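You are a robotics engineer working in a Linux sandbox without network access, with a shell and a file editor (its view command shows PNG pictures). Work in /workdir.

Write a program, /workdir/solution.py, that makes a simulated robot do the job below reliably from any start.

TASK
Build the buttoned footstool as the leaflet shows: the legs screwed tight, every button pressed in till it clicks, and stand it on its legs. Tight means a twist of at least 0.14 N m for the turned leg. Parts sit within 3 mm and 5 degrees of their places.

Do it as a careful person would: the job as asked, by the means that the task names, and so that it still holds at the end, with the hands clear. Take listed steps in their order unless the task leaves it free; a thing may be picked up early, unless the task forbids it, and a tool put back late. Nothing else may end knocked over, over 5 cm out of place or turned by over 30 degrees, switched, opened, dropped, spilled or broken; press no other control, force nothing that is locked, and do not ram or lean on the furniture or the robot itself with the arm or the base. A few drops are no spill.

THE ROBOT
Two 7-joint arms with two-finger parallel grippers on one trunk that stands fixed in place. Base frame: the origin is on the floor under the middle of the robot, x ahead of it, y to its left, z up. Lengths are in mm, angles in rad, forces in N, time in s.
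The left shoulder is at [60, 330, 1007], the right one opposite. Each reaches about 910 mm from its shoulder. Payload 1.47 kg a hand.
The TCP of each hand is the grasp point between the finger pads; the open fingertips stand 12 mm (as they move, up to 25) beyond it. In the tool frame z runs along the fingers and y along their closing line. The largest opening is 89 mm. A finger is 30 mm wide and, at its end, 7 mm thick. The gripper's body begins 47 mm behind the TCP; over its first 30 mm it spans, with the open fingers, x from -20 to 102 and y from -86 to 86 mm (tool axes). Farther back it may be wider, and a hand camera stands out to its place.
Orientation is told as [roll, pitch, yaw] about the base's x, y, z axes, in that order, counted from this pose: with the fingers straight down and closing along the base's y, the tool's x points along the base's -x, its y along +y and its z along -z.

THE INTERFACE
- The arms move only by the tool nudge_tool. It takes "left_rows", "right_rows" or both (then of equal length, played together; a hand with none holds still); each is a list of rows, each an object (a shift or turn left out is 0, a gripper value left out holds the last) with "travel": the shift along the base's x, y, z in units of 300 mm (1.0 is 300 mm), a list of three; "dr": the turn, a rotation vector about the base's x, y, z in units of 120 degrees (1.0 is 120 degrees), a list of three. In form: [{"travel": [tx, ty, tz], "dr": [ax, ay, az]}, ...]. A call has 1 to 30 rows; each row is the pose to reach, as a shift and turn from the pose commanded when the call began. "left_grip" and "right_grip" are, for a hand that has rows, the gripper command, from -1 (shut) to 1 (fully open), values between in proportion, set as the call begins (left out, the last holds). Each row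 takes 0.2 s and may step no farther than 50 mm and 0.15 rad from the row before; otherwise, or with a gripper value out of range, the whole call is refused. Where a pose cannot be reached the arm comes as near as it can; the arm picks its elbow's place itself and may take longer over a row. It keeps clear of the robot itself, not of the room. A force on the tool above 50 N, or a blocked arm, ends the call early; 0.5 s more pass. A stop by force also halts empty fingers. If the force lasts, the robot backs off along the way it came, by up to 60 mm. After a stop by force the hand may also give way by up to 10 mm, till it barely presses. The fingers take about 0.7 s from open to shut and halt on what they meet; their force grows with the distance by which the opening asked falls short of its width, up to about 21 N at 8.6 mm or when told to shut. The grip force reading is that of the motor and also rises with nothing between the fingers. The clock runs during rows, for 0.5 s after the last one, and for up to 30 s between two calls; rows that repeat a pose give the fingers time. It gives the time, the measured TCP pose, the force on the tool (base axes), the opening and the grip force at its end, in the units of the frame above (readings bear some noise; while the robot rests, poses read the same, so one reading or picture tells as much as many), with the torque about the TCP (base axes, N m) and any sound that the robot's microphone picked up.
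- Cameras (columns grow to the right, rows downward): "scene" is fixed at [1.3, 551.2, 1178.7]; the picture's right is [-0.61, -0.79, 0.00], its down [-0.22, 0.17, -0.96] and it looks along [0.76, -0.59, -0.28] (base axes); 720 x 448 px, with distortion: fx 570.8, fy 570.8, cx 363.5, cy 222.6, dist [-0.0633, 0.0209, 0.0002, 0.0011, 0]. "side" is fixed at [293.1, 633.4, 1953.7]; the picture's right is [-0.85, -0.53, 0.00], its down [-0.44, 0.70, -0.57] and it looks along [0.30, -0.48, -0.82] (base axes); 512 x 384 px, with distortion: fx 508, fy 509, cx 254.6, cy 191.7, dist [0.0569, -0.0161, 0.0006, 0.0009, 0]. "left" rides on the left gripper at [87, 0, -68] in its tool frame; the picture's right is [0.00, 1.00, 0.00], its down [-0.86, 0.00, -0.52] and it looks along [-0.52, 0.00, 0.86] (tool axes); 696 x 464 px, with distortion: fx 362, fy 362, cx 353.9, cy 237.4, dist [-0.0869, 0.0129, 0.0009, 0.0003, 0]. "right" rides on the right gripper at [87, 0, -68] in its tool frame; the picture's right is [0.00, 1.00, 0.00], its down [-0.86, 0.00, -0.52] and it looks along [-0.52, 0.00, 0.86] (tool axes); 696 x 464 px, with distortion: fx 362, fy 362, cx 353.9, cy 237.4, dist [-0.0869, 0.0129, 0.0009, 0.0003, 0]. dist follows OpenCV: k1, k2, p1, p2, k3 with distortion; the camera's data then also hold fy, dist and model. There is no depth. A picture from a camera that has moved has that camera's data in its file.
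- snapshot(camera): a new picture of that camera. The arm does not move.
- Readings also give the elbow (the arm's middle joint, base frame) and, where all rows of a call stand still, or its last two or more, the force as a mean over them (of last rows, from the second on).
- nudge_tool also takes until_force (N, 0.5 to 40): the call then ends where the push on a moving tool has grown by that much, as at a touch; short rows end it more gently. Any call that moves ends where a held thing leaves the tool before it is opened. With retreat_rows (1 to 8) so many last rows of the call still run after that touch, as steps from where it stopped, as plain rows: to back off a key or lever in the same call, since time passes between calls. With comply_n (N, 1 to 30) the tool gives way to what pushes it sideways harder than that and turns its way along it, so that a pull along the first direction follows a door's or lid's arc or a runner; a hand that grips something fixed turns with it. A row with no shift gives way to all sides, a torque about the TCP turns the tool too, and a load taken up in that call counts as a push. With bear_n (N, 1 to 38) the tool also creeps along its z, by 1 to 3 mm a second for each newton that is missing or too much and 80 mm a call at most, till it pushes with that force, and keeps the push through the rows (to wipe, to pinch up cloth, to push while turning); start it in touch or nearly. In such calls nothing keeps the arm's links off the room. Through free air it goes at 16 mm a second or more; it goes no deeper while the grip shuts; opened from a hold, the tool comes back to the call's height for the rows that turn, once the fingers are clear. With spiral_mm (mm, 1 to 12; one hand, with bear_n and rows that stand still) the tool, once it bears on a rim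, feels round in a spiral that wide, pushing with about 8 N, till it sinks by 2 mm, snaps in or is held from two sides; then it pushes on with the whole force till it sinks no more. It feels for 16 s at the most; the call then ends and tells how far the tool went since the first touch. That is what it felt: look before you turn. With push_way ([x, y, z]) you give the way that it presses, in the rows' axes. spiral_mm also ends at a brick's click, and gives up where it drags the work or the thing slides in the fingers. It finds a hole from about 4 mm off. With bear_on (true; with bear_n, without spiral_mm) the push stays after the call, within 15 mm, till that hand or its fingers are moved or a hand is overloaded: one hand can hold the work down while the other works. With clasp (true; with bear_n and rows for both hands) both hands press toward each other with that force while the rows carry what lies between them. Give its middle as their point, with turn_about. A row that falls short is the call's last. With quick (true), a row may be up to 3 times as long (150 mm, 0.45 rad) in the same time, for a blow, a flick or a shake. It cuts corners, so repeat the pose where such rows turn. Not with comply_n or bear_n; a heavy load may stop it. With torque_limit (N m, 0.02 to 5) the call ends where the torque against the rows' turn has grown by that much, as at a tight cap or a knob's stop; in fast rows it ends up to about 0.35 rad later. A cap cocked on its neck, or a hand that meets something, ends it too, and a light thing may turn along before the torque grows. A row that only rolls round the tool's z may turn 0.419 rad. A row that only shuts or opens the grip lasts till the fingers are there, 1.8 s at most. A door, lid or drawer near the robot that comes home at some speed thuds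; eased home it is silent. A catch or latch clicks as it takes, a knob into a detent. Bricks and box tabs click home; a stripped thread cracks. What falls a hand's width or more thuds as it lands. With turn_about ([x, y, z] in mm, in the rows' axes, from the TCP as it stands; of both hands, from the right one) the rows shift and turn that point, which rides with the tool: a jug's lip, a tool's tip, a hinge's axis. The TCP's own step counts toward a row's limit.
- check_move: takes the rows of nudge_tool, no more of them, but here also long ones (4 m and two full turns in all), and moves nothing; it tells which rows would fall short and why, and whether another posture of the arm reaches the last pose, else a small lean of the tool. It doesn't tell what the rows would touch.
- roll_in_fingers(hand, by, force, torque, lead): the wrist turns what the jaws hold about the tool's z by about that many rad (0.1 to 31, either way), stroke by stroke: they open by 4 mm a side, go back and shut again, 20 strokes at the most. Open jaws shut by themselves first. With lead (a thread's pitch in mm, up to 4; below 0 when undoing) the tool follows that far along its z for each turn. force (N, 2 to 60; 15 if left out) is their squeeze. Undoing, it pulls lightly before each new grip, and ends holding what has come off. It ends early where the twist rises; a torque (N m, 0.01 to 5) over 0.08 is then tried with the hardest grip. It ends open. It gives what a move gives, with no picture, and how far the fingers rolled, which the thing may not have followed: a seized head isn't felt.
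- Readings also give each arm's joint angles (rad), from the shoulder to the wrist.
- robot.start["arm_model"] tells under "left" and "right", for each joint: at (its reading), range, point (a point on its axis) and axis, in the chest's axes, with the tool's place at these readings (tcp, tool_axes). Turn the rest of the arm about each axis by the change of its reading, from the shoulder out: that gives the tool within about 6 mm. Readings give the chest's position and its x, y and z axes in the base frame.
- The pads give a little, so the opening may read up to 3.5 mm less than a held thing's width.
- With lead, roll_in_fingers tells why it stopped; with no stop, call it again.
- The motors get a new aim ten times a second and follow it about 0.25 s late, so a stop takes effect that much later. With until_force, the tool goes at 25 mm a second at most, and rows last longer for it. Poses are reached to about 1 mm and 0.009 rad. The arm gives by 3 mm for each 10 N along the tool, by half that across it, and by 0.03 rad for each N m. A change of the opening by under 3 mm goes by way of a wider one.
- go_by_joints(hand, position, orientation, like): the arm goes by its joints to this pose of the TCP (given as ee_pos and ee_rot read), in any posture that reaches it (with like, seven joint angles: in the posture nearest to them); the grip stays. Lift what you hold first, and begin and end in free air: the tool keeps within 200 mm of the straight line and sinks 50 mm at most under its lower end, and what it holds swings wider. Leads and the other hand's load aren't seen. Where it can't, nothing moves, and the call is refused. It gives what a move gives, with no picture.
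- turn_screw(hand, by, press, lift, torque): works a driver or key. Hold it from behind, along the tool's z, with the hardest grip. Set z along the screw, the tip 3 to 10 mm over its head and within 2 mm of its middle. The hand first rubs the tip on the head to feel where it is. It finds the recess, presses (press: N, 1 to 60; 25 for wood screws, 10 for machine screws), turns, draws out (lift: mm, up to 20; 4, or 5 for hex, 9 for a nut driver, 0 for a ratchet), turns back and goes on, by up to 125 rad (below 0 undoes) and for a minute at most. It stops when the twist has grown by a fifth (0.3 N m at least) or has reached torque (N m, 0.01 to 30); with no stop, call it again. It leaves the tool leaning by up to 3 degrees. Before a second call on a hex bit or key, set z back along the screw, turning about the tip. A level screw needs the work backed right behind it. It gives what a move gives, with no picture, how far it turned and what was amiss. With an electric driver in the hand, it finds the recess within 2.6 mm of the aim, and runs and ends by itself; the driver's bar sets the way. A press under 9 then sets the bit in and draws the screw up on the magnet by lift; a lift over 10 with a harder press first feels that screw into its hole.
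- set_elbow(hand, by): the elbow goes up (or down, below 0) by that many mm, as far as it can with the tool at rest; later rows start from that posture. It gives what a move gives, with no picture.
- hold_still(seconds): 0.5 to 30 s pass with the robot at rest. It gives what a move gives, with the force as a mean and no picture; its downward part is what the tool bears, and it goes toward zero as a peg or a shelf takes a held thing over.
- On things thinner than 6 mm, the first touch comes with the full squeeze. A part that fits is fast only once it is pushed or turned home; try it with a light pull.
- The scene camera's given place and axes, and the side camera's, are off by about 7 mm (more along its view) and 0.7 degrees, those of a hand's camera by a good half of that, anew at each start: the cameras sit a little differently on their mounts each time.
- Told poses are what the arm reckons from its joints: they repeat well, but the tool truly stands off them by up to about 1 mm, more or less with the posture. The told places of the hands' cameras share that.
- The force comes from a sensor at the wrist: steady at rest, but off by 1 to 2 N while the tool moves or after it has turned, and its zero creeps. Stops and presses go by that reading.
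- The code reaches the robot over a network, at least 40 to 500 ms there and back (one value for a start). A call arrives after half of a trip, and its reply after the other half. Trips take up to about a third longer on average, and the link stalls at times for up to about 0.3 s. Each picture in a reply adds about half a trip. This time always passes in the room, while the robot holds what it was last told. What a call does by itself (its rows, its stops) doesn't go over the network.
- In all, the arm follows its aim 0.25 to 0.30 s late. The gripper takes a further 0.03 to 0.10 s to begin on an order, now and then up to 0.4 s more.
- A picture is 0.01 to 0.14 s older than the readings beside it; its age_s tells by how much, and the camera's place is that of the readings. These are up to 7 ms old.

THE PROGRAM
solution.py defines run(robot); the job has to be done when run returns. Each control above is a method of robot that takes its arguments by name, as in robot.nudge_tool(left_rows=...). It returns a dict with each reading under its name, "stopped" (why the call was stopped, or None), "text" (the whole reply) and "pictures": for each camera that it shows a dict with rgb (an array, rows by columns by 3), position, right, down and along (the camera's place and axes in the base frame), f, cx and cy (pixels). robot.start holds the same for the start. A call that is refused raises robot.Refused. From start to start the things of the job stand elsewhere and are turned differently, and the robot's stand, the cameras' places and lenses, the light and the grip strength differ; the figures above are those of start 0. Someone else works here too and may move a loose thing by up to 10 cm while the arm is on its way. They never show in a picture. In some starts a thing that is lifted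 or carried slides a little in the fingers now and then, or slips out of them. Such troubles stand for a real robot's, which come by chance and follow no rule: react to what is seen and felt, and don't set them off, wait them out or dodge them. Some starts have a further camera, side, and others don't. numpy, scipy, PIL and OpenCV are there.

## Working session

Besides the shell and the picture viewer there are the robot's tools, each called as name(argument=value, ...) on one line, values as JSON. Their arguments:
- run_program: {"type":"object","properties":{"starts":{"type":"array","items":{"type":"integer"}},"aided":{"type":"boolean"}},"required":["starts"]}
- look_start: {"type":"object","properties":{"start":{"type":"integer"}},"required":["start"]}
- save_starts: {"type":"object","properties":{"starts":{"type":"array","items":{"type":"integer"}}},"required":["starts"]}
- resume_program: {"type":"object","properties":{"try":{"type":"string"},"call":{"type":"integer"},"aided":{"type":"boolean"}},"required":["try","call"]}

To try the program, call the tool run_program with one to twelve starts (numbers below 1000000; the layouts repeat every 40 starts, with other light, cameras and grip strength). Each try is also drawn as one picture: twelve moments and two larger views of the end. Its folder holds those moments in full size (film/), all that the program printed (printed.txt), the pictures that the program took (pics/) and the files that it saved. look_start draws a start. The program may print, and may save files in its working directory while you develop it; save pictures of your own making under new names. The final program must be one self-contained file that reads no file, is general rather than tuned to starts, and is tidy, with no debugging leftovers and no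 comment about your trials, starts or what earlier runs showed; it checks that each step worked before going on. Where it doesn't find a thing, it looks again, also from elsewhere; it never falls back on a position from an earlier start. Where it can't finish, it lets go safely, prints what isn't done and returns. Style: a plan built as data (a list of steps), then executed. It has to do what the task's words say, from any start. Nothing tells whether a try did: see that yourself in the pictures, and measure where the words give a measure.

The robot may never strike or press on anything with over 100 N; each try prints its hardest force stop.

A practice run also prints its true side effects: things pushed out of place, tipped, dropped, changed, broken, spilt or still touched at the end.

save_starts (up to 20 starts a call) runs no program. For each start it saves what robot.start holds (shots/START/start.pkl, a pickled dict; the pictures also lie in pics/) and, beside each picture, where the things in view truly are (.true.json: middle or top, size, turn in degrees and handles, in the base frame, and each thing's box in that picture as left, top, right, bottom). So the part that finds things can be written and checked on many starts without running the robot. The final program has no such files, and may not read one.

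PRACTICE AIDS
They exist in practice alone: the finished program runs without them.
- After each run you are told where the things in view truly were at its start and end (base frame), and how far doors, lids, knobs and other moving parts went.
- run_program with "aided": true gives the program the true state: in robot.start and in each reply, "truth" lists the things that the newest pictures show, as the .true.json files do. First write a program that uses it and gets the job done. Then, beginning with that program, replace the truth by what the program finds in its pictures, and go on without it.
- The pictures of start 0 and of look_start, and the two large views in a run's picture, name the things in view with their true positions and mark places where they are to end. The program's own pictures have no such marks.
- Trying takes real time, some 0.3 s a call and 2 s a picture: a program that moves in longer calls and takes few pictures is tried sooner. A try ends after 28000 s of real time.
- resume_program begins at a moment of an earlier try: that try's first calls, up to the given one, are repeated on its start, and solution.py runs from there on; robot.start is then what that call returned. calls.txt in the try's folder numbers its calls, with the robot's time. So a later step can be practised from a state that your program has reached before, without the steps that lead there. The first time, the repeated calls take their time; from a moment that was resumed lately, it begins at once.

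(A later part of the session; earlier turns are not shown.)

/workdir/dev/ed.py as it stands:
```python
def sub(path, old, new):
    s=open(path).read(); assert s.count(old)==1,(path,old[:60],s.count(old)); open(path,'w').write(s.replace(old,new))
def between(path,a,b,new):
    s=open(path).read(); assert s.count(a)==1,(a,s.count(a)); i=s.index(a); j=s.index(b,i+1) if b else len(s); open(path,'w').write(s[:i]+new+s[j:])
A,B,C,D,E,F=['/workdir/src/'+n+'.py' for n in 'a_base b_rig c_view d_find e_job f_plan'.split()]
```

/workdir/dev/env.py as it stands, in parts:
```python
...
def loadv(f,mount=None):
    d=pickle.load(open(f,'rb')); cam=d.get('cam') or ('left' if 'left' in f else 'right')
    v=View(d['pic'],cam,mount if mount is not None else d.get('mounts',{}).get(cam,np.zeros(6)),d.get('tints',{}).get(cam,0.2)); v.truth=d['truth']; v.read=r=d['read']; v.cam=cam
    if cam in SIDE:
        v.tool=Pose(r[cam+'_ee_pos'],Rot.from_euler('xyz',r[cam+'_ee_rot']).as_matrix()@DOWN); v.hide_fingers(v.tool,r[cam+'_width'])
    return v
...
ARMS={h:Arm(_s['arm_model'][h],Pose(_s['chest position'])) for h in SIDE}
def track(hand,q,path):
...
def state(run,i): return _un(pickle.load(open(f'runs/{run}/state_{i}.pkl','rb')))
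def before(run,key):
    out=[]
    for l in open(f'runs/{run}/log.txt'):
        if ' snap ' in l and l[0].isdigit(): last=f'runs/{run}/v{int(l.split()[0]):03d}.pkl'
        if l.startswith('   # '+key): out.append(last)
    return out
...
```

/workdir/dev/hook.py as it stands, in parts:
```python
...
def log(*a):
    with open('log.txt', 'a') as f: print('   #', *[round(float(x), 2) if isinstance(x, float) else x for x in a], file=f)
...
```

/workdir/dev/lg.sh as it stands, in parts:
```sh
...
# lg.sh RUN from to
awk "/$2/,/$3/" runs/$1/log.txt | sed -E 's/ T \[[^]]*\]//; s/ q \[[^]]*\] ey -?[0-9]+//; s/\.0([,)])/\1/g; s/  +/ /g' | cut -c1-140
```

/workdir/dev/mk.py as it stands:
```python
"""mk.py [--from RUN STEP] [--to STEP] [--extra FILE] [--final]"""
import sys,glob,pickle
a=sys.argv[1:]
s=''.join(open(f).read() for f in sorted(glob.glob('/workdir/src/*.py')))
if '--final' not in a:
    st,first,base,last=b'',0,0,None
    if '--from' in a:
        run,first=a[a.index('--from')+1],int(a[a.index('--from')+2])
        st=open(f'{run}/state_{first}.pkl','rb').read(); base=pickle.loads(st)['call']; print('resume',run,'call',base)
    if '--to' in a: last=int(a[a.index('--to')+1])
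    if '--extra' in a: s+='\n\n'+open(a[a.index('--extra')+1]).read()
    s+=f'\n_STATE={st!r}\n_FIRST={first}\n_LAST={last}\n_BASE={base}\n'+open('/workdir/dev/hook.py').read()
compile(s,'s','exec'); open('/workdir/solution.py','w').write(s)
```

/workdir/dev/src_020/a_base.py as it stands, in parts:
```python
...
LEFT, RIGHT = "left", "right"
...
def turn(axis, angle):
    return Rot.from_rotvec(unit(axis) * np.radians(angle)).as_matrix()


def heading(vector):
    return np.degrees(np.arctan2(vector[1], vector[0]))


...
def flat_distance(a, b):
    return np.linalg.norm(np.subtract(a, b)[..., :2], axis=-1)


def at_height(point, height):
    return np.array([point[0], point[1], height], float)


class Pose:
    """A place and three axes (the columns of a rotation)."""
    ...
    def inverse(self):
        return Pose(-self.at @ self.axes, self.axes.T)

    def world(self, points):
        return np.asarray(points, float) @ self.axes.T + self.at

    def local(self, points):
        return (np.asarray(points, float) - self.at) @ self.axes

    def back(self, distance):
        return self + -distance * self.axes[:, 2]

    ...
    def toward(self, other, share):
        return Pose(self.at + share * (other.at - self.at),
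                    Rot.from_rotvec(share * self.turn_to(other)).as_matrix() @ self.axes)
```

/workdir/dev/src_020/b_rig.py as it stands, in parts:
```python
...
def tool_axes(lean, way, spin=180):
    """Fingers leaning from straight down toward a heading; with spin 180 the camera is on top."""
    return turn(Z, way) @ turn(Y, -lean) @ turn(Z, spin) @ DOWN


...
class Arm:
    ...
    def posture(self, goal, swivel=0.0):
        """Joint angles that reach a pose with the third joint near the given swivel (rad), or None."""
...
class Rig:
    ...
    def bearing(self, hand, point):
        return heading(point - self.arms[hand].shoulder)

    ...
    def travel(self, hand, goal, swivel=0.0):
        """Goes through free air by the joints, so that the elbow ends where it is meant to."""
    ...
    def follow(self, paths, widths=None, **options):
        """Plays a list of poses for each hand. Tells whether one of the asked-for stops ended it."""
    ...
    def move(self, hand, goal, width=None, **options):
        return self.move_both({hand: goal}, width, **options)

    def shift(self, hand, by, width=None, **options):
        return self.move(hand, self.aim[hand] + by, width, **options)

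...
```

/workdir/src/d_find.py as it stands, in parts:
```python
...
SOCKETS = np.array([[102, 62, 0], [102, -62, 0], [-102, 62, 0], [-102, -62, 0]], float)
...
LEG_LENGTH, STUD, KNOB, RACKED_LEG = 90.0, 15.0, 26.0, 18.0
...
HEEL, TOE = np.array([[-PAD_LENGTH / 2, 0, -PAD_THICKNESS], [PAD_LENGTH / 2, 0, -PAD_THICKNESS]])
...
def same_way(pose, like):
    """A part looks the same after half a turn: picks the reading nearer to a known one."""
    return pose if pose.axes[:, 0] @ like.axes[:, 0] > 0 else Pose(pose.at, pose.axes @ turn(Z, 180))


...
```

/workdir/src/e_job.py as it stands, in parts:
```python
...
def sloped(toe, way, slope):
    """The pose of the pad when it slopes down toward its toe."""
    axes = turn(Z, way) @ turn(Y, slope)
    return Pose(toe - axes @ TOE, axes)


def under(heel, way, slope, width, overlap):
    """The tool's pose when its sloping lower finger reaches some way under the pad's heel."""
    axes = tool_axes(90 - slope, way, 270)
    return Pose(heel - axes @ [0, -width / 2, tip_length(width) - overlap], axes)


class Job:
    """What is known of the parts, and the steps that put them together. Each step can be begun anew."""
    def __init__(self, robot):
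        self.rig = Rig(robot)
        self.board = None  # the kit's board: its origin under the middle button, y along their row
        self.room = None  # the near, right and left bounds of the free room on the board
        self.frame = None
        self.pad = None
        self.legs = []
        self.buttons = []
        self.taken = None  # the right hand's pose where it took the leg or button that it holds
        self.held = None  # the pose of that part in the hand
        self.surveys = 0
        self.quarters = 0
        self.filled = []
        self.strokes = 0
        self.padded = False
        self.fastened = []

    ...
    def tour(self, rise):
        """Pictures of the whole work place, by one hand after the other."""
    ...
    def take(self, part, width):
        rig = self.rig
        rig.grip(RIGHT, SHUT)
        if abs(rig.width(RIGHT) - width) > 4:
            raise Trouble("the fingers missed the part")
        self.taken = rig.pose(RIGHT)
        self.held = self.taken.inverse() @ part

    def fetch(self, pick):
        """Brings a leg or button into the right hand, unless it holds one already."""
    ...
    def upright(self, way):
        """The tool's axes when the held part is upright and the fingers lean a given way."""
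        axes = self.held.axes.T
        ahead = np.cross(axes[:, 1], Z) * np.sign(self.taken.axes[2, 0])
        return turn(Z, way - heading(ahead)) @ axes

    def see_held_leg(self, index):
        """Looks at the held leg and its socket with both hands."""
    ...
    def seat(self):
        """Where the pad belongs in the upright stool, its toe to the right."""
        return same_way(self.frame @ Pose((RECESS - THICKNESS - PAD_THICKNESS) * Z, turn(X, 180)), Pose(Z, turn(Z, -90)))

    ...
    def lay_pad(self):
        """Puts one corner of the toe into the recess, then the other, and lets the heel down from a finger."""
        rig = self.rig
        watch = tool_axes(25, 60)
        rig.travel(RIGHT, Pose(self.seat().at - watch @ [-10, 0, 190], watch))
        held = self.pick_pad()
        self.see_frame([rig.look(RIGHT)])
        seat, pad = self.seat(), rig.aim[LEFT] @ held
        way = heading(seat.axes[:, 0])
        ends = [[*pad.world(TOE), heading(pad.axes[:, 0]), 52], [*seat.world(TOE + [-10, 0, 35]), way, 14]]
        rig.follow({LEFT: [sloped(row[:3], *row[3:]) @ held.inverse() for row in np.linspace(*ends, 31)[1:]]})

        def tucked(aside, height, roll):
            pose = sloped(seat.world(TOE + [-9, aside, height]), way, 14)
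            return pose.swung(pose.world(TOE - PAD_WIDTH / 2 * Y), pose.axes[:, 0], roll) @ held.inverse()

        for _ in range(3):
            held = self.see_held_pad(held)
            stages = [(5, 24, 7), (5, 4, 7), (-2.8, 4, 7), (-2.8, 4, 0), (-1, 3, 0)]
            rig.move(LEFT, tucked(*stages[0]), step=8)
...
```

```bash
cd /workdir && cat > dev/t16.py <<'E'
exec(open('dev/env.py').read())
import re
print(ARMS[LEFT].low,ARMS[LEFT].high)
for run in ('020_start1','020_start19','020_start9'):
    st=state(run,12)['job']; job=Job.__new__(Job); job.__dict__.update(st)
    pad=same_way(job.pad,job.board); seat=job.seat(); floor=job.board.at[2]
    way0=heading(pad.axes[:,0]); toe=at_height(pad.world(TOE),floor)+6*X
    first=sloped(toe,way0,52); held=under(HEEL,0,0,36,26).inverse()
    last=sloped(seat.world(TOE+[-10,0,35]),heading(seat.axes[:,0]),14)
    path=[]
    for s in np.linspace(0,1,31)[1:]:
        up,rnd,over=np.clip([s/0.4,s/0.9,(s-0.3)/0.7],0,1)
        p=sloped((floor+up*(last.world(TOE)[2]-floor))*Z, way0+rnd*(heading(seat.axes[:,0])-way0), 52-38*up)
        path.append(Pose(at_height(first.toward(last,over).at,p.at[2]),p.axes))
    q=ARMS[LEFT].posture(first@held.inverse(),0)
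    tr=track(LEFT,q,[p@held.inverse() for p in path]); print(run,q)
    pts=np.array([[x,y,-36] for x in np.linspace(-120,120,25) for y in np.linspace(-80,80,17)])
    for p,(q,j,e) in list(zip(path,tr))[1::3]:
        l=job.frame.local(p.world(pts)); c=np.max(np.c_[np.abs(l[:,:2])-[140,100],-l[:,2]-40],axis=1).min()
        print(p.at,(p@held.inverse()).at,q,'ey %.0f'%j[3][1],'wrist',j[5].round(),'clear %.0f'%c)
E
python3 dev/t16.py
```

```text
[-2.97 -1.94 -2.97  0.45 -2.97 -1.58 -2.97] [2.97 1.98 2.97 3.08 2.97 3.03 2.97]
020_start1 [ 0.09  0.38 -0.    1.84 -0.21  0.27  1.85]
[831.53 268.01 904.68] [737.45 278.71 975.83] [-0.11  0.33  0.18  1.96 -0.1   0.08  1.6 ] ey 336 wrist [ 512.  306. 1099.] clear 73
[831.53 268.01 931.31] [730.76 297.99 985.87] [-0.77  0.44  0.85  2.07 -0.01 -0.13  1.17] ey 410 wrist [ 492.  338. 1075.] clear 63
[831.53 268.01 955.21] [730.8  318.54 991.67] [-1.14  0.78  1.21  2.08 -0.24 -0.17  0.95] ey 509 wrist [ 489.  390. 1047.] clear 54
[820.26 239.4  976.75] [726.34 309.45 994.1 ] [-1.25  1.15  1.37  2.06 -0.43 -0.09  0.75] ey 572 wrist [ 492.  415. 1018.] clear 21
[803.36 196.49 983.48] [722.61 282.46 994.33] [-1.25  1.37  1.47  1.99 -0.49  0.12  0.62] ey 587 wrist [ 506.  422. 1011.] clear 21
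[786.45 153.57 983.48] [721.99 252.34 994.33] [-1.19  1.48  1.54  1.88 -0.48  0.35  0.51] ey 581 wrist [ 531.  424. 1018.] clear 21
[769.54 110.66 983.48] [723.35 219.18 994.33] [-1.09  1.54  1.59  1.73 -0.45  0.57  0.42] ey 564 wrist [ 563.  419. 1024.] clear 21
[752.63  67.74 983.48] [726.15 182.68 994.33] [-0.94  1.57  1.63  1.54 -0.4   0.79  0.33] ey 535 wrist [ 601.  406. 1030.] clear 21
[735.73  24.83 983.48] [729.76 142.62 994.33] [-0.75  1.57  1.65  1.28 -0.36  1.03  0.24] ey 491 wrist [ 644.  383. 1036.] clear 21
[718.82 -18.09 983.48] [719.76  99.85 994.33] [-0.67  1.57  1.65  1.27 -0.35  1.03  0.24] ey 472 wrist [ 648.  344. 1036.] clear 21
020_start19 [ 0.11  0.32 -0.    1.91 -0.36  0.26  2.04]
[809.78 257.14 903.5 ] [715.39 264.51 974.66] [-0.03  0.27  0.11  2.04 -0.29  0.05  1.84] ey 329 wrist [ 493.  302. 1100.] clear 73
[809.78 257.14 930.14] [708.06 283.67 984.7 ] [-0.72  0.35  0.77  2.16 -0.24 -0.19  1.47] ey 392 wrist [ 470.  338. 1069.] clear 63
[809.78 257.14 954.04] [707.46 304.36 990.49] [-1.12  0.66  1.11  2.16 -0.53 -0.27  1.32] ey 488 wrist [ 469.  394. 1035.] clear 51
[799.64 228.34 975.58] [703.57 295.41 992.93] [-1.26  1.06  1.28  2.12 -0.79 -0.21  1.16] ey 564 wrist [476. 417. 999.] clear 21
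[784.42 185.14 982.31] [701.13 268.64 993.16] [-1.28  1.4   1.44  2.06 -0.9   0.06  0.98] ey 593 wrist [491. 419. 991.] clear 21
[769.2  141.94 982.31] [701.93 238.81 993.16] [-1.23  1.59  1.56  1.96 -0.84  0.33  0.8 ] ey 588 wrist [ 514.  416. 1000.] clear 21
[753.98  98.73 982.31] [704.84 205.95 993.16] [-1.12  1.68  1.65  1.83 -0.76  0.56  0.64] ey 570 wrist [ 545.  408. 1009.] clear 21
[738.76  55.53 982.31] [709.29 169.73 993.16] [-0.97  1.71  1.72  1.65 -0.67  0.77  0.51] ey 541 wrist [ 583.  394. 1017.] clear 21
[723.55  12.33 982.31] [714.66 129.94 993.16] [-0.79  1.7   1.77  1.41 -0.59  0.98  0.39] ey 500 wrist [ 626.  370. 1025.] clear 21
[708.33 -30.87 982.31] [706.4   87.06 993.16] [-0.7   1.69  1.76  1.39 -0.58  0.98  0.38] ey 479 wrist [ 632.  332. 1025.] clear 21
020_start9 [ 0.06  0.31 -0.    1.93 -0.25  0.24  1.89]
[811.48 286.7  904.61] [717.13 294.66 975.76] [-0.14  0.27  0.19  2.05 -0.11  0.05  1.62] ey 338 wrist [ 491.  317. 1099.] clear 72
[811.48 286.7  931.24] [709.91 313.81 985.8 ] [-0.9   0.4   0.95  2.16 -0.01 -0.16  1.17] ey 415 wrist [ 470.  347. 1075.] clear 62
[811.48 286.7  955.14] [709.4  334.45 991.59] [-1.24  0.75  1.25  2.17 -0.26 -0.2   0.97] ey 515 wrist [ 466.  401. 1046.] clear 53
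[801.   258.02 976.68] [705.24 325.54 994.03] [-1.34  1.13  1.38  2.14 -0.46 -0.12  0.78] ey 581 wrist [ 468.  426. 1016.] clear 20
[785.26 214.99 983.41] [702.32 298.85 994.26] [-1.34  1.36  1.47  2.08 -0.53  0.1   0.65] ey 598 wrist [ 483.  435. 1009.] clear 21
[769.53 171.97 983.41] [702.62 269.1  994.26] [-1.28  1.48  1.54  1.97 -0.52  0.33  0.55] ey 594 wrist [ 508.  437. 1016.] clear 21
[753.79 128.94 983.41] [705.01 236.32 994.26] [-1.18  1.55  1.59  1.83 -0.48  0.55  0.45] ey 580 wrist [ 540.  433. 1022.] clear 21
[738.06  85.92 983.41] [708.91 200.2  994.26] [-1.03  1.58  1.63  1.65 -0.43  0.76  0.36] ey 555 wrist [ 579.  421. 1028.] clear 21
[722.33  42.89 983.41] [713.72 160.52 994.26] [-0.85  1.59  1.66  1.41 -0.38  0.98  0.27] ey 515 wrist [ 623.  399. 1034.] clear 21
[706.59  -0.13 983.41] [704.93 117.8  994.26] [-0.78  1.58  1.66  1.4  -0.38  0.98  0.27] ey 498 wrist [ 628.  361. 1034.] clear 21
```

```bash
cd /workdir && cat > dev/t16.py <<'E'
exec(open('dev/env.py').read())
def go(run,keys,show):
    st=state(run,12)['job']; job=Job.__new__(Job); job.__dict__.update(st)
    pad=same_way(job.pad,job.board); seat=job.seat(); floor=job.board.at[2]
    way0=heading(pad.axes[:,0]); toe=at_height(pad.world(TOE),floor)+6*X
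    first=sloped(toe,way0,52); held=under(HEEL,0,0,36,26).inverse()
    last=sloped(seat.world(TOE+[-10,0,35]),heading(seat.axes[:,0]),14)
    path=[]
    for over,up,rnd,slope in [r for pair in zip(keys,keys[1:]) for r in np.linspace(*pair,11)[1:]]:
        p=sloped((floor+up*(last.world(TOE)[2]-floor))*Z, way0+rnd*(heading(seat.axes[:,0])-way0), slope)
        path.append(Pose(at_height(first.toward(last,over).at,p.at[2]),p.axes))
    q=ARMS[LEFT].posture(first@held.inverse(),0)
    tr=track(LEFT,q,[p@held.inverse() for p in path]); print(run,keys)
    pts=np.array([[x,y,-36] for x in np.linspace(-120,120,25) for y in np.linspace(-80,80,17)])
    for p,(q,j,e) in list(zip(path,tr))[show-1::show]:
        l=job.frame.local(p.world(pts)); c=np.max(np.c_[np.abs(l[:,:2])-[140,100],-l[:,2]-40],axis=1).min()
        print(p.at.round(),(p@held.inverse()).at.round(),q,'ey %.0f'%j[3][1],'clear %.0f'%c)
for keys in ([(0,0,0,52),(0,.25,.4,48),(.1,1,.7,14),(1,1,1,14)],[(0,0,0,52),(0,.2,.5,52),(0,1,.75,14),(1,1,1,14)],[(0,0,0,52),(0,1,0,52),(.5,1,.5,33),(1,1,1,14)]):
    go('020_start1',keys,5)
E
python3 dev/t16.py
```

```text
020_start1 [(0, 0, 0, 52), (0, 0.25, 0.4, 48), (0.1, 1, 0.7, 14), (1, 1, 1, 14)]
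[832. 268. 902.] [747. 295. 981.] [-0.39  0.39  0.46  1.83  0.13  0.28  1.13] ey 367 clear 68
[832. 268. 920.] [757. 322. 994.] [-0.68  0.53  0.73  1.67  0.27  0.51  0.63] ey 416 clear 63
[826. 253. 956.] [ 755.  337. 1000.] [-1.    0.76  1.07  1.66  0.47  0.55  0.1 ] ey 489 clear 28
[820. 238. 983.] [767. 343. 994.] [-1.    1.1   1.16  1.4   0.46  0.85 -0.16] ey 532 clear 21
[766. 103. 983.] [740. 218. 994.] [-0.86  1.11  1.19  1.43  0.43  0.9  -0.16] ey 504 clear 21
[713. -32. 983.] [714.  86. 994.] [-0.6   1.16  1.18  1.31  0.37  0.99 -0.12] ey 447 clear 21
020_start1 [(0, 0, 0, 52), (0, 0.2, 0.5, 52), (0, 1, 0.75, 14), (1, 1, 1, 14)]
[832. 268. 900.] [752. 301. 982.] [-0.42  0.43  0.49  1.76  0.16  0.39  1.02] ey 375 clear 68
[832. 268. 915.] [771. 329. 997.] [-0.6   0.63  0.67  1.43  0.2   0.76  0.55] ey 420 clear 70
[832. 268. 955.] [ 772.  358. 1003.] [-0.86  0.82  0.92  1.4   0.42  0.82  0.09] ey 482 clear 47
[832. 268. 983.] [787. 377. 994.] [-0.83  1.18  1.02  1.02  0.45  1.14 -0.13] ey 508 clear 29
[772. 118. 983.] [750. 234. 994.] [-0.78  1.11  1.09  1.28  0.48  1.05 -0.18] ey 489 clear 21
[713. -32. 983.] [714.  86. 994.] [-0.58  1.11  1.11  1.3   0.46  1.01 -0.17] ey 441 clear 21
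020_start1 [(0, 0, 0, 52), (0, 1, 0, 52), (0.5, 1, 0.5, 33), (1, 1, 1, 14)]
[832. 268. 961.] [ 745.  268. 1042.] [ 0.07  0.3   0.04  1.73 -0.17  0.46  1.8 ] ey 319 clear 78
[ 832.  268. 1036.] [ 745.  268. 1117.] [ 0.06  0.26  0.05  1.56 -0.13  0.66  1.76] ey 320 clear 79
[ 802.  193. 1027.] [ 711.  231. 1093.] [-0.13  0.13  0.28  1.89  0.46  0.35  0.94] ey 327 clear 21
[ 772.  118. 1015.] [ 696.  194. 1064.] [-0.31  0.18  0.44  1.89  1.15  0.54  0.01] ey 338 clear 21
[ 743.   43. 1000.] [ 699.  149. 1031.] [-0.37  0.42  0.48  1.72  1.22  0.89 -0.35] ey 366 clear 21
[713. -32. 983.] [714.  86. 994.] [-0.28  0.86  0.51  1.26  1.03  1.25 -0.39] ey 375 clear 21
```

```bash
cd /workdir && cat > /tmp/e.py <<'E'
exec(open('dev/ed.py').read())
sub(E,'''        ahead = np.cross(axes[:, 1], Z) * np.sign(self.taken.axes[2, 0])
        return turn(Z, way - heading(ahead)) @ axes''','''        return turn(Z, way - heading(np.cross(Z, axes @ self.hinge))) @ axes''')
sub(E,'''        self.held = self.taken.inverse() @ part
''','''        self.held = self.taken.inverse() @ part
        self.hinge = np.sign(self.held.axes[0, 2]) * Y
''')
sub(E,'''        self.surveys = 0
''','''        self.hinge = None  # the tool's axis about which it leans from that part
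        self.surveys = 0
''')
sub(E,'''        ends = [[*pad.world(TOE), heading(pad.axes[:, 0]), 52], [*seat.world(TOE + [-10, 0, 35]), way, 14]]
        rig.follow({LEFT: [sloped(row[:3], *row[3:]) @ held.inverse() for row in np.linspace(*ends, 31)[1:]]})
''','''        over = sloped(seat.world(TOE + [-10, 0, 35]), way, 14)
        rows = np.linspace([*pad.at[:2], heading(pad.axes[:, 0]), 52], [*over.at[:2], way, 14], 31)[1:]
        rig.follow({LEFT: [Pose(at_height(row, pose.at[2]), pose.axes) @ held.inverse()
                           for row in rows for pose in [sloped(over.world(TOE), *row[2:])]]})
''')
E
python3 /tmp/e.py && cat > dev/x4.py <<'E'
def _drop(job, k):
    rig = job.rig
    rng = np.random.default_rng(int(job.frame.at[0] * 100) + k)
    index = min(range(4), key=lambda f: flat_distance(job.frame.world(SOCKETS[f]), rig.arms[[RIGHT, LEFT][k % 2]].shoulder))
    socket = job.frame.world(SOCKETS[index]); way = rig.bearing(RIGHT, socket)
    watch = tool_axes(32, way - 85, 0)
    rig.travel(LEFT, Pose(socket + 55 * Z - watch @ [-35, 0, 225], watch))
    job.legs.sort(key=lambda leg: job.board.local(leg) @ [0.3, 1, 0]); base = job.legs.pop()
    slide, swing = [(0, 0), (22, 0), (10, 12), (3, -10)][k]
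    axes = tool_axes(15 + swing, rig.bearing(RIGHT, base))
    rig.travel(RIGHT, Pose(base + 165 * Z, axes).back(6))
    rig.move(RIGHT, Pose(base + (75 + slide) * Z, axes).back(6), 50, step=20)
    job.take(Pose(base), KNOB); real = job.held; job.hinge = Y
    nominal = Pose(base + 75 * Z, tool_axes(15, rig.bearing(RIGHT, base))).back(6)
    job.held = nominal.inverse() @ Pose(base)
    rig.shift(RIGHT, 63 * Z, step=12); first = rig.aim[RIGHT]
    def stud_at(offset):
        axes = job.upright(way)
        return Pose(job.frame.world(SOCKETS[index]) + offset - axes @ job.held.world(-STUD * Z), axes)
    for _ in range(2):
        rig.move(RIGHT, stud_at(30 * Z), step=25, rest=1)
        job.see_held_leg(index)
        log('ERR', slide, swing, rig.pose(RIGHT).axes @ (job.held.world(-STUD * Z) - real.world(-STUD * Z)), np.degrees(np.linalg.norm(job.held.axes[:, 2] - real.axes[:, 2])))
    last = rig.aim[RIGHT]; s = rng.uniform(0.15, 0.95)
    rig.move(RIGHT, first.toward(last, max(s - 0.1, 0)), step=25)
    try: rig.move(RIGHT, last, 40, step=25)
    except Trouble: pass
    rig.shift(RIGHT, 100 * Z)
    job.tour(95); log('stock')
PLAN = PLAN[:1] + [("drop", _drop, (k,)) for k in range(4)]
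ATTEMPTS = 1
E
python3 dev/mk.py --extra dev/x4.py
```

```text
(no output)
```

run_program(starts=[43,44,46,47,48], aided=true)

```text
start 43: the program ran to its end; ended at 139 s after 81 calls; force stops 0; side effects: none; picture: runs/021_start43/film.png
truly, at the start (base frame, mm): footstool frame middle [737.0, -19.0, 789.0], turned -90.0 degrees; stool pad middle [746.0, 242.0, 799.0], turned 0.0 degrees; turned leg middle [659.0, -304.0, 824.0], turned -90.0 degrees; turned leg middle [659.0, -229.0, 824.0], turned -90.0 degrees; turned leg middle [744.0, -303.0, 824.0], turned -90.0 degrees; turned leg middle [744.0, -228.0, 824.0], turned -90.0 degrees; covered button middle [575.0, 148.0, 794.0], turned -90.0 degrees; covered button middle [575.0, 92.0, 794.0], turned -90.0 degrees; covered button middle [575.0, 36.0, 794.0], turned -90.0 degrees; covered button middle [576.0, -20.0, 794.0], turned -90.0 degrees; covered button middle [576.0, -76.0, 794.0], turned -90.0 degrees; covered button middle [576.0, -132.0, 794.0], turned -90.0 degrees; covered button middle [577.0, -188.0, 794.0], turned -90.0 degrees; grey job board middle [717.0, -19.0, 779.0], turned -90.0 degrees
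truly, at the end (base frame, mm): footstool frame middle [737.0, -18.0, 789.0], turned -90.0 degrees; stool pad middle [746.0, 242.0, 799.0], turned 0.0 degrees; turned leg middle [659.0, -304.0, 824.0], turned -90.0 degrees; turned leg middle [730.0, -66.0, 803.0], turned -91.0 degrees; turned leg middle [744.0, -303.0, 824.0], turned -90.0 degrees; turned leg middle [726.0, -181.0, 815.0], turned -61.0 degrees; covered button middle [575.0, 148.0, 794.0], turned -90.0 degrees; covered button middle [575.0, 92.0, 794.0], turned -90.0 degrees; covered button middle [575.0, 36.0, 794.0], turned -90.0 degrees; covered button middle [576.0, -20.0, 794.0], turned -90.0 degrees; covered button middle [576.0, -76.0, 794.0], turned -90.0 degrees; covered button middle [576.0, -132.0, 794.0], turned -90.0 degrees; covered button middle [577.0, -188.0, 794.0], turned -90.0 degrees; grey job board middle [717.0, -19.0, 779.0], turned -90.0 degrees
Trouble with 'drop': a pose was out of reach
Not done: drop; drop; drop

start 44: the program ran to its end; ended at 132 s after 84 calls; force stops 0; side effects: none; picture: runs/021_start44/film.png
truly, at the start (base frame, mm): footstool frame middle [735.0, 29.0, 789.0], turned -90.0 degrees; stool pad middle [746.0, 289.0, 799.0], turned 0.0 degrees; turned leg middle [654.0, -255.0, 824.0], turned -90.0 degrees; turned leg middle [654.0, -180.0, 824.0], turned -90.0 degrees; turned leg middle [739.0, -256.0, 824.0], turned -90.0 degrees; turned leg middle [739.0, -181.0, 824.0], turned -90.0 degrees; covered button middle [574.0, 197.0, 794.0], turned -90.0 degrees; covered button middle [574.0, 141.0, 794.0], turned -90.0 degrees; covered button middle [574.0, 85.0, 794.0], turned -90.0 degrees; covered button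 middle [573.0, 29.0, 794.0], turned -90.0 degrees; covered button middle [573.0, -27.0, 794.0], turned -90.0 degrees; covered button middle [573.0, -83.0, 794.0], turned -90.0 degrees; covered button middle [573.0, -139.0, 794.0], turned -90.0 degrees
truly, at the end (base frame, mm): footstool frame middle [735.0, 29.0, 789.0], turned -90.0 degrees; stool pad middle [746.0, 289.0, 799.0], turned 0.0 degrees; turned leg middle [654.0, -255.0, 824.0], turned -90.0 degrees; turned leg middle [671.0, 131.0, 825.0], turned 14.0 degrees; turned leg middle [739.0, -256.0, 824.0], turned -90.0 degrees; turned leg middle [778.0, 21.0, 803.0], turned 48.0 degrees; covered button middle [574.0, 197.0, 794.0], turned -90.0 degrees; covered button middle [574.0, 141.0, 794.0], turned -90.0 degrees; covered button middle [574.0, 85.0, 794.0], turned -90.0 degrees; covered button middle [573.0, 29.0, 794.0], turned -90.0 degrees; covered button middle [573.0, -27.0, 794.0], turned -90.0 degrees; covered button middle [573.0, -83.0, 794.0], turned -90.0 degrees; covered button middle [573.0, -139.0, 794.0], turned -90.0 degrees; grey job board middle [715.0, 29.0, 779.0], turned -90.0 degrees; leaflet middle [1044.0, -32.0, 893.0], turned -91.0 degrees
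Trouble with 'drop': a pose was out of reach
Not done: drop; drop; drop

start 46: the program ran to its end; ended at 252 s after 157 calls; force stops 0; side effects: none; picture: runs/021_start46/film.png
truly, at the start (base frame, mm): footstool frame middle [726.0, -16.0, 789.0], turned -92.0 degrees; stool pad middle [743.0, 243.0, 799.0], turned -2.0 degrees; turned leg middle [639.0, -299.0, 824.0], turned -92.0 degrees; turned leg middle [641.0, -224.0, 824.0], turned -92.0 degrees; turned leg middle [724.0, -301.0, 824.0], turned -92.0 degrees; turned leg middle [726.0, -226.0, 824.0], turned -92.0 degrees; covered button middle [569.0, 155.0, 794.0], turned -92.0 degrees; covered button middle [567.0, 99.0, 794.0], turned -92.0 degrees; covered button middle [566.0, 43.0, 794.0], turned -92.0 degrees; covered button middle [564.0, -13.0, 794.0], turned -92.0 degrees; covered button middle [563.0, -69.0, 794.0], turned -92.0 degrees; covered button middle [561.0, -125.0, 794.0], turned -92.0 degrees; covered button middle [560.0, -181.0, 794.0], turned -92.0 degrees
truly, at the end (base frame, mm): footstool frame middle [726.0, -16.0, 789.0], turned -92.0 degrees; stool pad middle [743.0, 243.0, 799.0], turned -2.0 degrees; turned leg middle [712.0, 0.0, 803.0], turned 102.0 degrees; turned leg middle [723.0, 50.0, 803.0], turned 62.0 degrees; turned leg middle [658.0, -217.0, 803.0], turned -7.0 degrees; turned leg middle [711.0, -109.0, 815.0], turned -75.0 degrees; covered button middle [569.0, 155.0, 794.0], turned -92.0 degrees; covered button middle [567.0, 99.0, 794.0], turned -92.0 degrees; covered button middle [566.0, 43.0, 794.0], turned -92.0 degrees; covered button middle [564.0, -13.0, 794.0], turned -92.0 degrees; covered button middle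 [563.0, -69.0, 794.0], turned -92.0 degrees; covered button middle [561.0, -125.0, 794.0], turned -92.0 degrees; covered button middle [560.0, -181.0, 794.0], turned -92.0 degrees; grey job board middle [706.0, -16.0, 779.0], turned -92.0 degrees; leaflet middle [1067.0, 31.0, 893.0], turned -90.0 degrees
Trouble with 'drop': a pose was out of reach
Trouble with letting go: a pose was out of reach
Not done: drop

start 47: the program ran to its end; ended at 160 s after 84 calls; force stops 0; side effects: none; picture: runs/021_start47/film.png
truly, at the start (base frame, mm): footstool frame middle [736.0, 17.0, 789.0], turned -91.0 degrees; stool pad middle [753.0, 276.0, 799.0], turned -1.0 degrees; turned leg middle [649.0, -266.0, 824.0], turned -91.0 degrees; turned leg middle [651.0, -191.0, 824.0], turned -91.0 degrees; turned leg middle [734.0, -268.0, 824.0], turned -91.0 degrees; turned leg middle [736.0, -193.0, 824.0], turned -91.0 degrees; covered button middle [579.0, 188.0, 794.0], turned -91.0 degrees; covered button middle [577.0, 132.0, 794.0], turned -91.0 degrees; covered button middle [576.0, 76.0, 794.0], turned -91.0 degrees; covered button middle [574.0, 20.0, 794.0], turned -91.0 degrees; covered button middle [573.0, -36.0, 794.0], turned -91.0 degrees; covered button middle [572.0, -92.0, 794.0], turned -91.0 degrees; covered button middle [570.0, -148.0, 794.0], turned -91.0 degrees
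truly, at the end (base frame, mm): footstool frame middle [736.0, 17.0, 789.0], turned -91.0 degrees; stool pad middle [753.0, 276.0, 799.0], turned -1.0 degrees; turned leg middle [649.0, -266.0, 824.0], turned -91.0 degrees; turned leg middle [729.0, 54.0, 815.0], turned -42.0 degrees; turned leg middle [734.0, -268.0, 824.0], turned -91.0 degrees; turned leg middle [780.0, 45.0, 803.0], turned 27.0 degrees; covered button middle [579.0, 188.0, 794.0], turned -91.0 degrees; covered button middle [577.0, 132.0, 794.0], turned -91.0 degrees; covered button middle [576.0, 76.0, 794.0], turned -91.0 degrees; covered button middle [574.0, 20.0, 794.0], turned -91.0 degrees; covered button middle [573.0, -36.0, 794.0], turned -91.0 degrees; covered button middle [572.0, -92.0, 794.0], turned -91.0 degrees; covered button middle [570.0, -148.0, 794.0], turned -91.0 degrees; grey job board middle [716.0, 17.0, 779.0], turned -91.0 degrees; leaflet middle [1068.0, 63.0, 893.0], turned -83.0 degrees
Trouble with 'drop': a pose was out of reach
Not done: drop; drop; drop

start 48: the program ran to its end; ended at 133 s after 83 calls; force stops 0; side effects: none; picture: runs/021_start48/film.png
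truly, at the start (base frame, mm): footstool frame middle [728.0, 23.0, 789.0], turned -90.0 degrees; stool pad middle [739.0, 283.0, 799.0], turned 0.0 degrees; turned leg middle [647.0, -262.0, 824.0], turned -90.0 degrees; turned leg middle [648.0, -187.0, 824.0], turned -90.0 degrees; turned leg middle [732.0, -262.0, 824.0], turned -90.0 degrees; turned leg middle [733.0, -187.0, 824.0], turned -90.0 degrees; covered button middle [567.0, 190.0, 794.0], turned -90.0 degrees; covered button middle [567.0, 134.0, 794.0], turned -90.0 degrees; covered button middle [567.0, 78.0, 794.0], turned -90.0 degrees; covered button middle [567.0, 22.0, 794.0], turned -90.0 degrees; covered button middle [566.0, -34.0, 794.0], turned -90.0 degrees; covered button middle [566.0, -90.0, 794.0], turned -90.0 degrees; covered button middle [566.0, -146.0, 794.0], turned -90.0 degrees
truly, at the end (base frame, mm): footstool frame middle [728.0, 23.0, 789.0], turned -90.0 degrees; stool pad middle [739.0, 283.0, 799.0], turned 0.0 degrees; turned leg middle [647.0, -262.0, 824.0], turned -90.0 degrees; turned leg middle [717.0, 67.0, 803.0], turned -94.0 degrees; turned leg middle [732.0, -262.0, 824.0], turned -90.0 degrees; turned leg middle [678.0, -131.0, 816.0], turned -69.0 degrees; covered button middle [567.0, 190.0, 794.0], turned -90.0 degrees; covered button middle [567.0, 134.0, 794.0], turned -90.0 degrees; covered button middle [567.0, 78.0, 794.0], turned -90.0 degrees; covered button middle [567.0, 22.0, 794.0], turned -90.0 degrees; covered button middle [566.0, -34.0, 794.0], turned -90.0 degrees; covered button middle [566.0, -90.0, 794.0], turned -90.0 degrees; covered button middle [566.0, -146.0, 794.0], turned -90.0 degrees; grey job board middle [708.0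, 23.0, 779.0], turned -90.0 degrees; leaflet middle [1046.0, 96.0, 893.0], turned -79.0 degrees
Trouble with 'drop': a pose was out of reach
Trouble with letting go: a pose was out of reach
Not done: drop; drop; drop
```

```bash
cd /workdir; for s in 43 44 46 47 48; do echo $s; grep -E 'ERR|in hand|side off|felt' runs/021_start$s/log.txt | sed -E 's/ +/ /g' | paste -sd' ' | sed 's/# side/\n/g' | cut -c1-170; done; python3 - <<'E'
exec(open('dev/env.py').read())
ims=[]
for s in (43,44,46,47):
    f=before(f'021_start{s}','in hand')[-1]; v=loadv(f); ims.append(np.clip(v.rgb[...,::-1],0,255).astype(np.uint8))
cv2.imwrite('my/held.png',cv2.resize(np.vstack([np.hstack(ims[:2]),np.hstack(ims[2:])]),None,fx=.8,fy=.8))
E
```

```text
43
 # felt 808.1 809.01  
 off [-1.93 2.34 0. ]  # in hand [ 2.18 -0.16 -2.23] [-0.01 0. 1. ] 0.99  # ERR 0 0 [ 1.61 0.01 -1.11] 0.7  
 off [-1.77 1.76 0. ]  # in hand [-0.11 -0.58 0.63] [0.01 0. 1. ] 0.99  # ERR 0 0 [ 1.59 -0.57 -0.51] 0.4  # in hand [ 1.51 -0.07 -21.85] [0. 0.01 1. ] 0.95  # ERR 22 0 [
 off [-2.24 1.95 0. ]  # in hand [-0.14 0.2 -1.51] [-0.01 -0.01 1. ] 0.92  # ERR 22 0 [ 1.16 1.35 -0.89] 0.17
44
 # felt 808.9 810.76  
 off [-0.77 0.82 0. ]  # in hand [ 0.29 0.04 -0.06] [-0. 0. 1.] 0.98  # ERR 0 0 [ 0.14 -0.1 -0.34] 0.44  
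 off [-0.51 0.73 0. ]  # in hand [ 0.14 0.06 -0.26] [-0. -0. 1.] 0.98  # ERR 0 0 [ 0.27 -0.01 -0.6 ] 0.51  # in hand [ 0.57 -0.02 -21.85] [-0. -0.01 1. ] 0.95  # ERR 22 0
 off [-0.81 0.25 0. ]  # in hand [-0.25 0.14 -0.8 ] [-0. 0. 1.] 0.94  # ERR 22 0 [ 0.07 0.06 -0.33] 0.18
46
 # felt 809.5 807.15  
 off [-2.62 0.71 0. ]  # in hand [ 0.79 0.04 -0.2 ] [-0.01 -0.01 1. ] 0.95  # ERR 0 0 [ 0.07 0.32 -0.11] 0.42  
 off [-2.85 0.96 0. ]  # in hand [ 0.01 0.41 -0.16] [0. 0. 1.] 0.95  # ERR 0 0 [-0.01 0.72 -0.28] 0.54  # in hand [ 1.52 0.21 -19.94] [0.01 0. 1. ] 0.89  # ERR 22 0 [1.12
 off [-2.41 -0.03 0. ]  # in hand [-1.36 0.2 -2.4 ] [-0. -0. 1.] 0.88  # ERR 22 0 [-0.21 0.42 -0.33] 0.36  
 off [-2.38 0.75 0. ]  # in hand [-21.84 -0.85 -7.6 ] [0.2 0.07 0.98] 0.99  # ERR 10 12 [-0.9 -0.47 0.18] 0.4  
 off [-2.84 0.73 0. ]  # in hand [-0.17 0.08 -0.38] [ 0. -0. 1.] 0.97  # ERR 10 12 [-1.1 -0.45 -0.42] 0.28  
 off [-2.19 -0.08 0. ]  # in hand [17.05 0.84 -1.01] [-0.14 -0.1 0.98] 0.92  # ERR 3 -10 [0.58 0.16 0.43] 0.23  
 off [-2.19 -0.12 0. ]  # in hand [-0.09 -0.06 -0.61] [-0.03 -0.02 1. ] 0.94  # ERR 3 -10 [ 0.59 0.11 -0.26] 0.26
47
 # felt 809.4 808.92  
 off [-3.23 0.32 0. ]  # in hand [ 0.99 0.62 -0.45] [-0.01 -0. 1. ] 0.95  # ERR 0 0 [ 0.25 0.48 -0.42] 0.5  
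 off [-3.09 -0.02 0. ]  # in hand [-0.04 -0.25 0.22] [-0. 0. 1.] 0.97  # ERR 0 0 [ 0.26 0.22 -0.2 ] 0.44  # in hand [ 1.7 0.38 -19.01] [0. 0.01 1. ] 0.95  # ERR 22 0 [1.4
 off [-2.6 -0.44 0. ]  # in hand [-0.52 -0.31 -3.05] [-0.01 -0. 1. ] 0.92  # ERR 22 0 [1.05 0.32 0.1 ] 0.59
48
 # felt 808.9 809.67  
 off [-0.67 0.5 0. ]  # in hand [ 0.69 -0.36 -0.16] [-0. 0. 1.] 0.96  # ERR 0 0 [ 0.5 0.15 -0.48] 0.22  
 off [-0.84 0.64 0. ]  # in hand [-0.13 -0.01 -0.08] [-0.01 0. 1. ] 0.96  # ERR 0 0 [ 0.37 0.11 -0.56] 0.32  # in hand [ -1.39 -1.64 -21.19] [0.01 0.02 1. ] 0.93  # ERR 2
 off [-0.38 0.36 0. ]  # in hand [-0.07 -0.18 -0.4 ] [-0. 0. 1.] 0.92  # ERR 22 0 [-0.26 -1.76 0.55] 1.1
```

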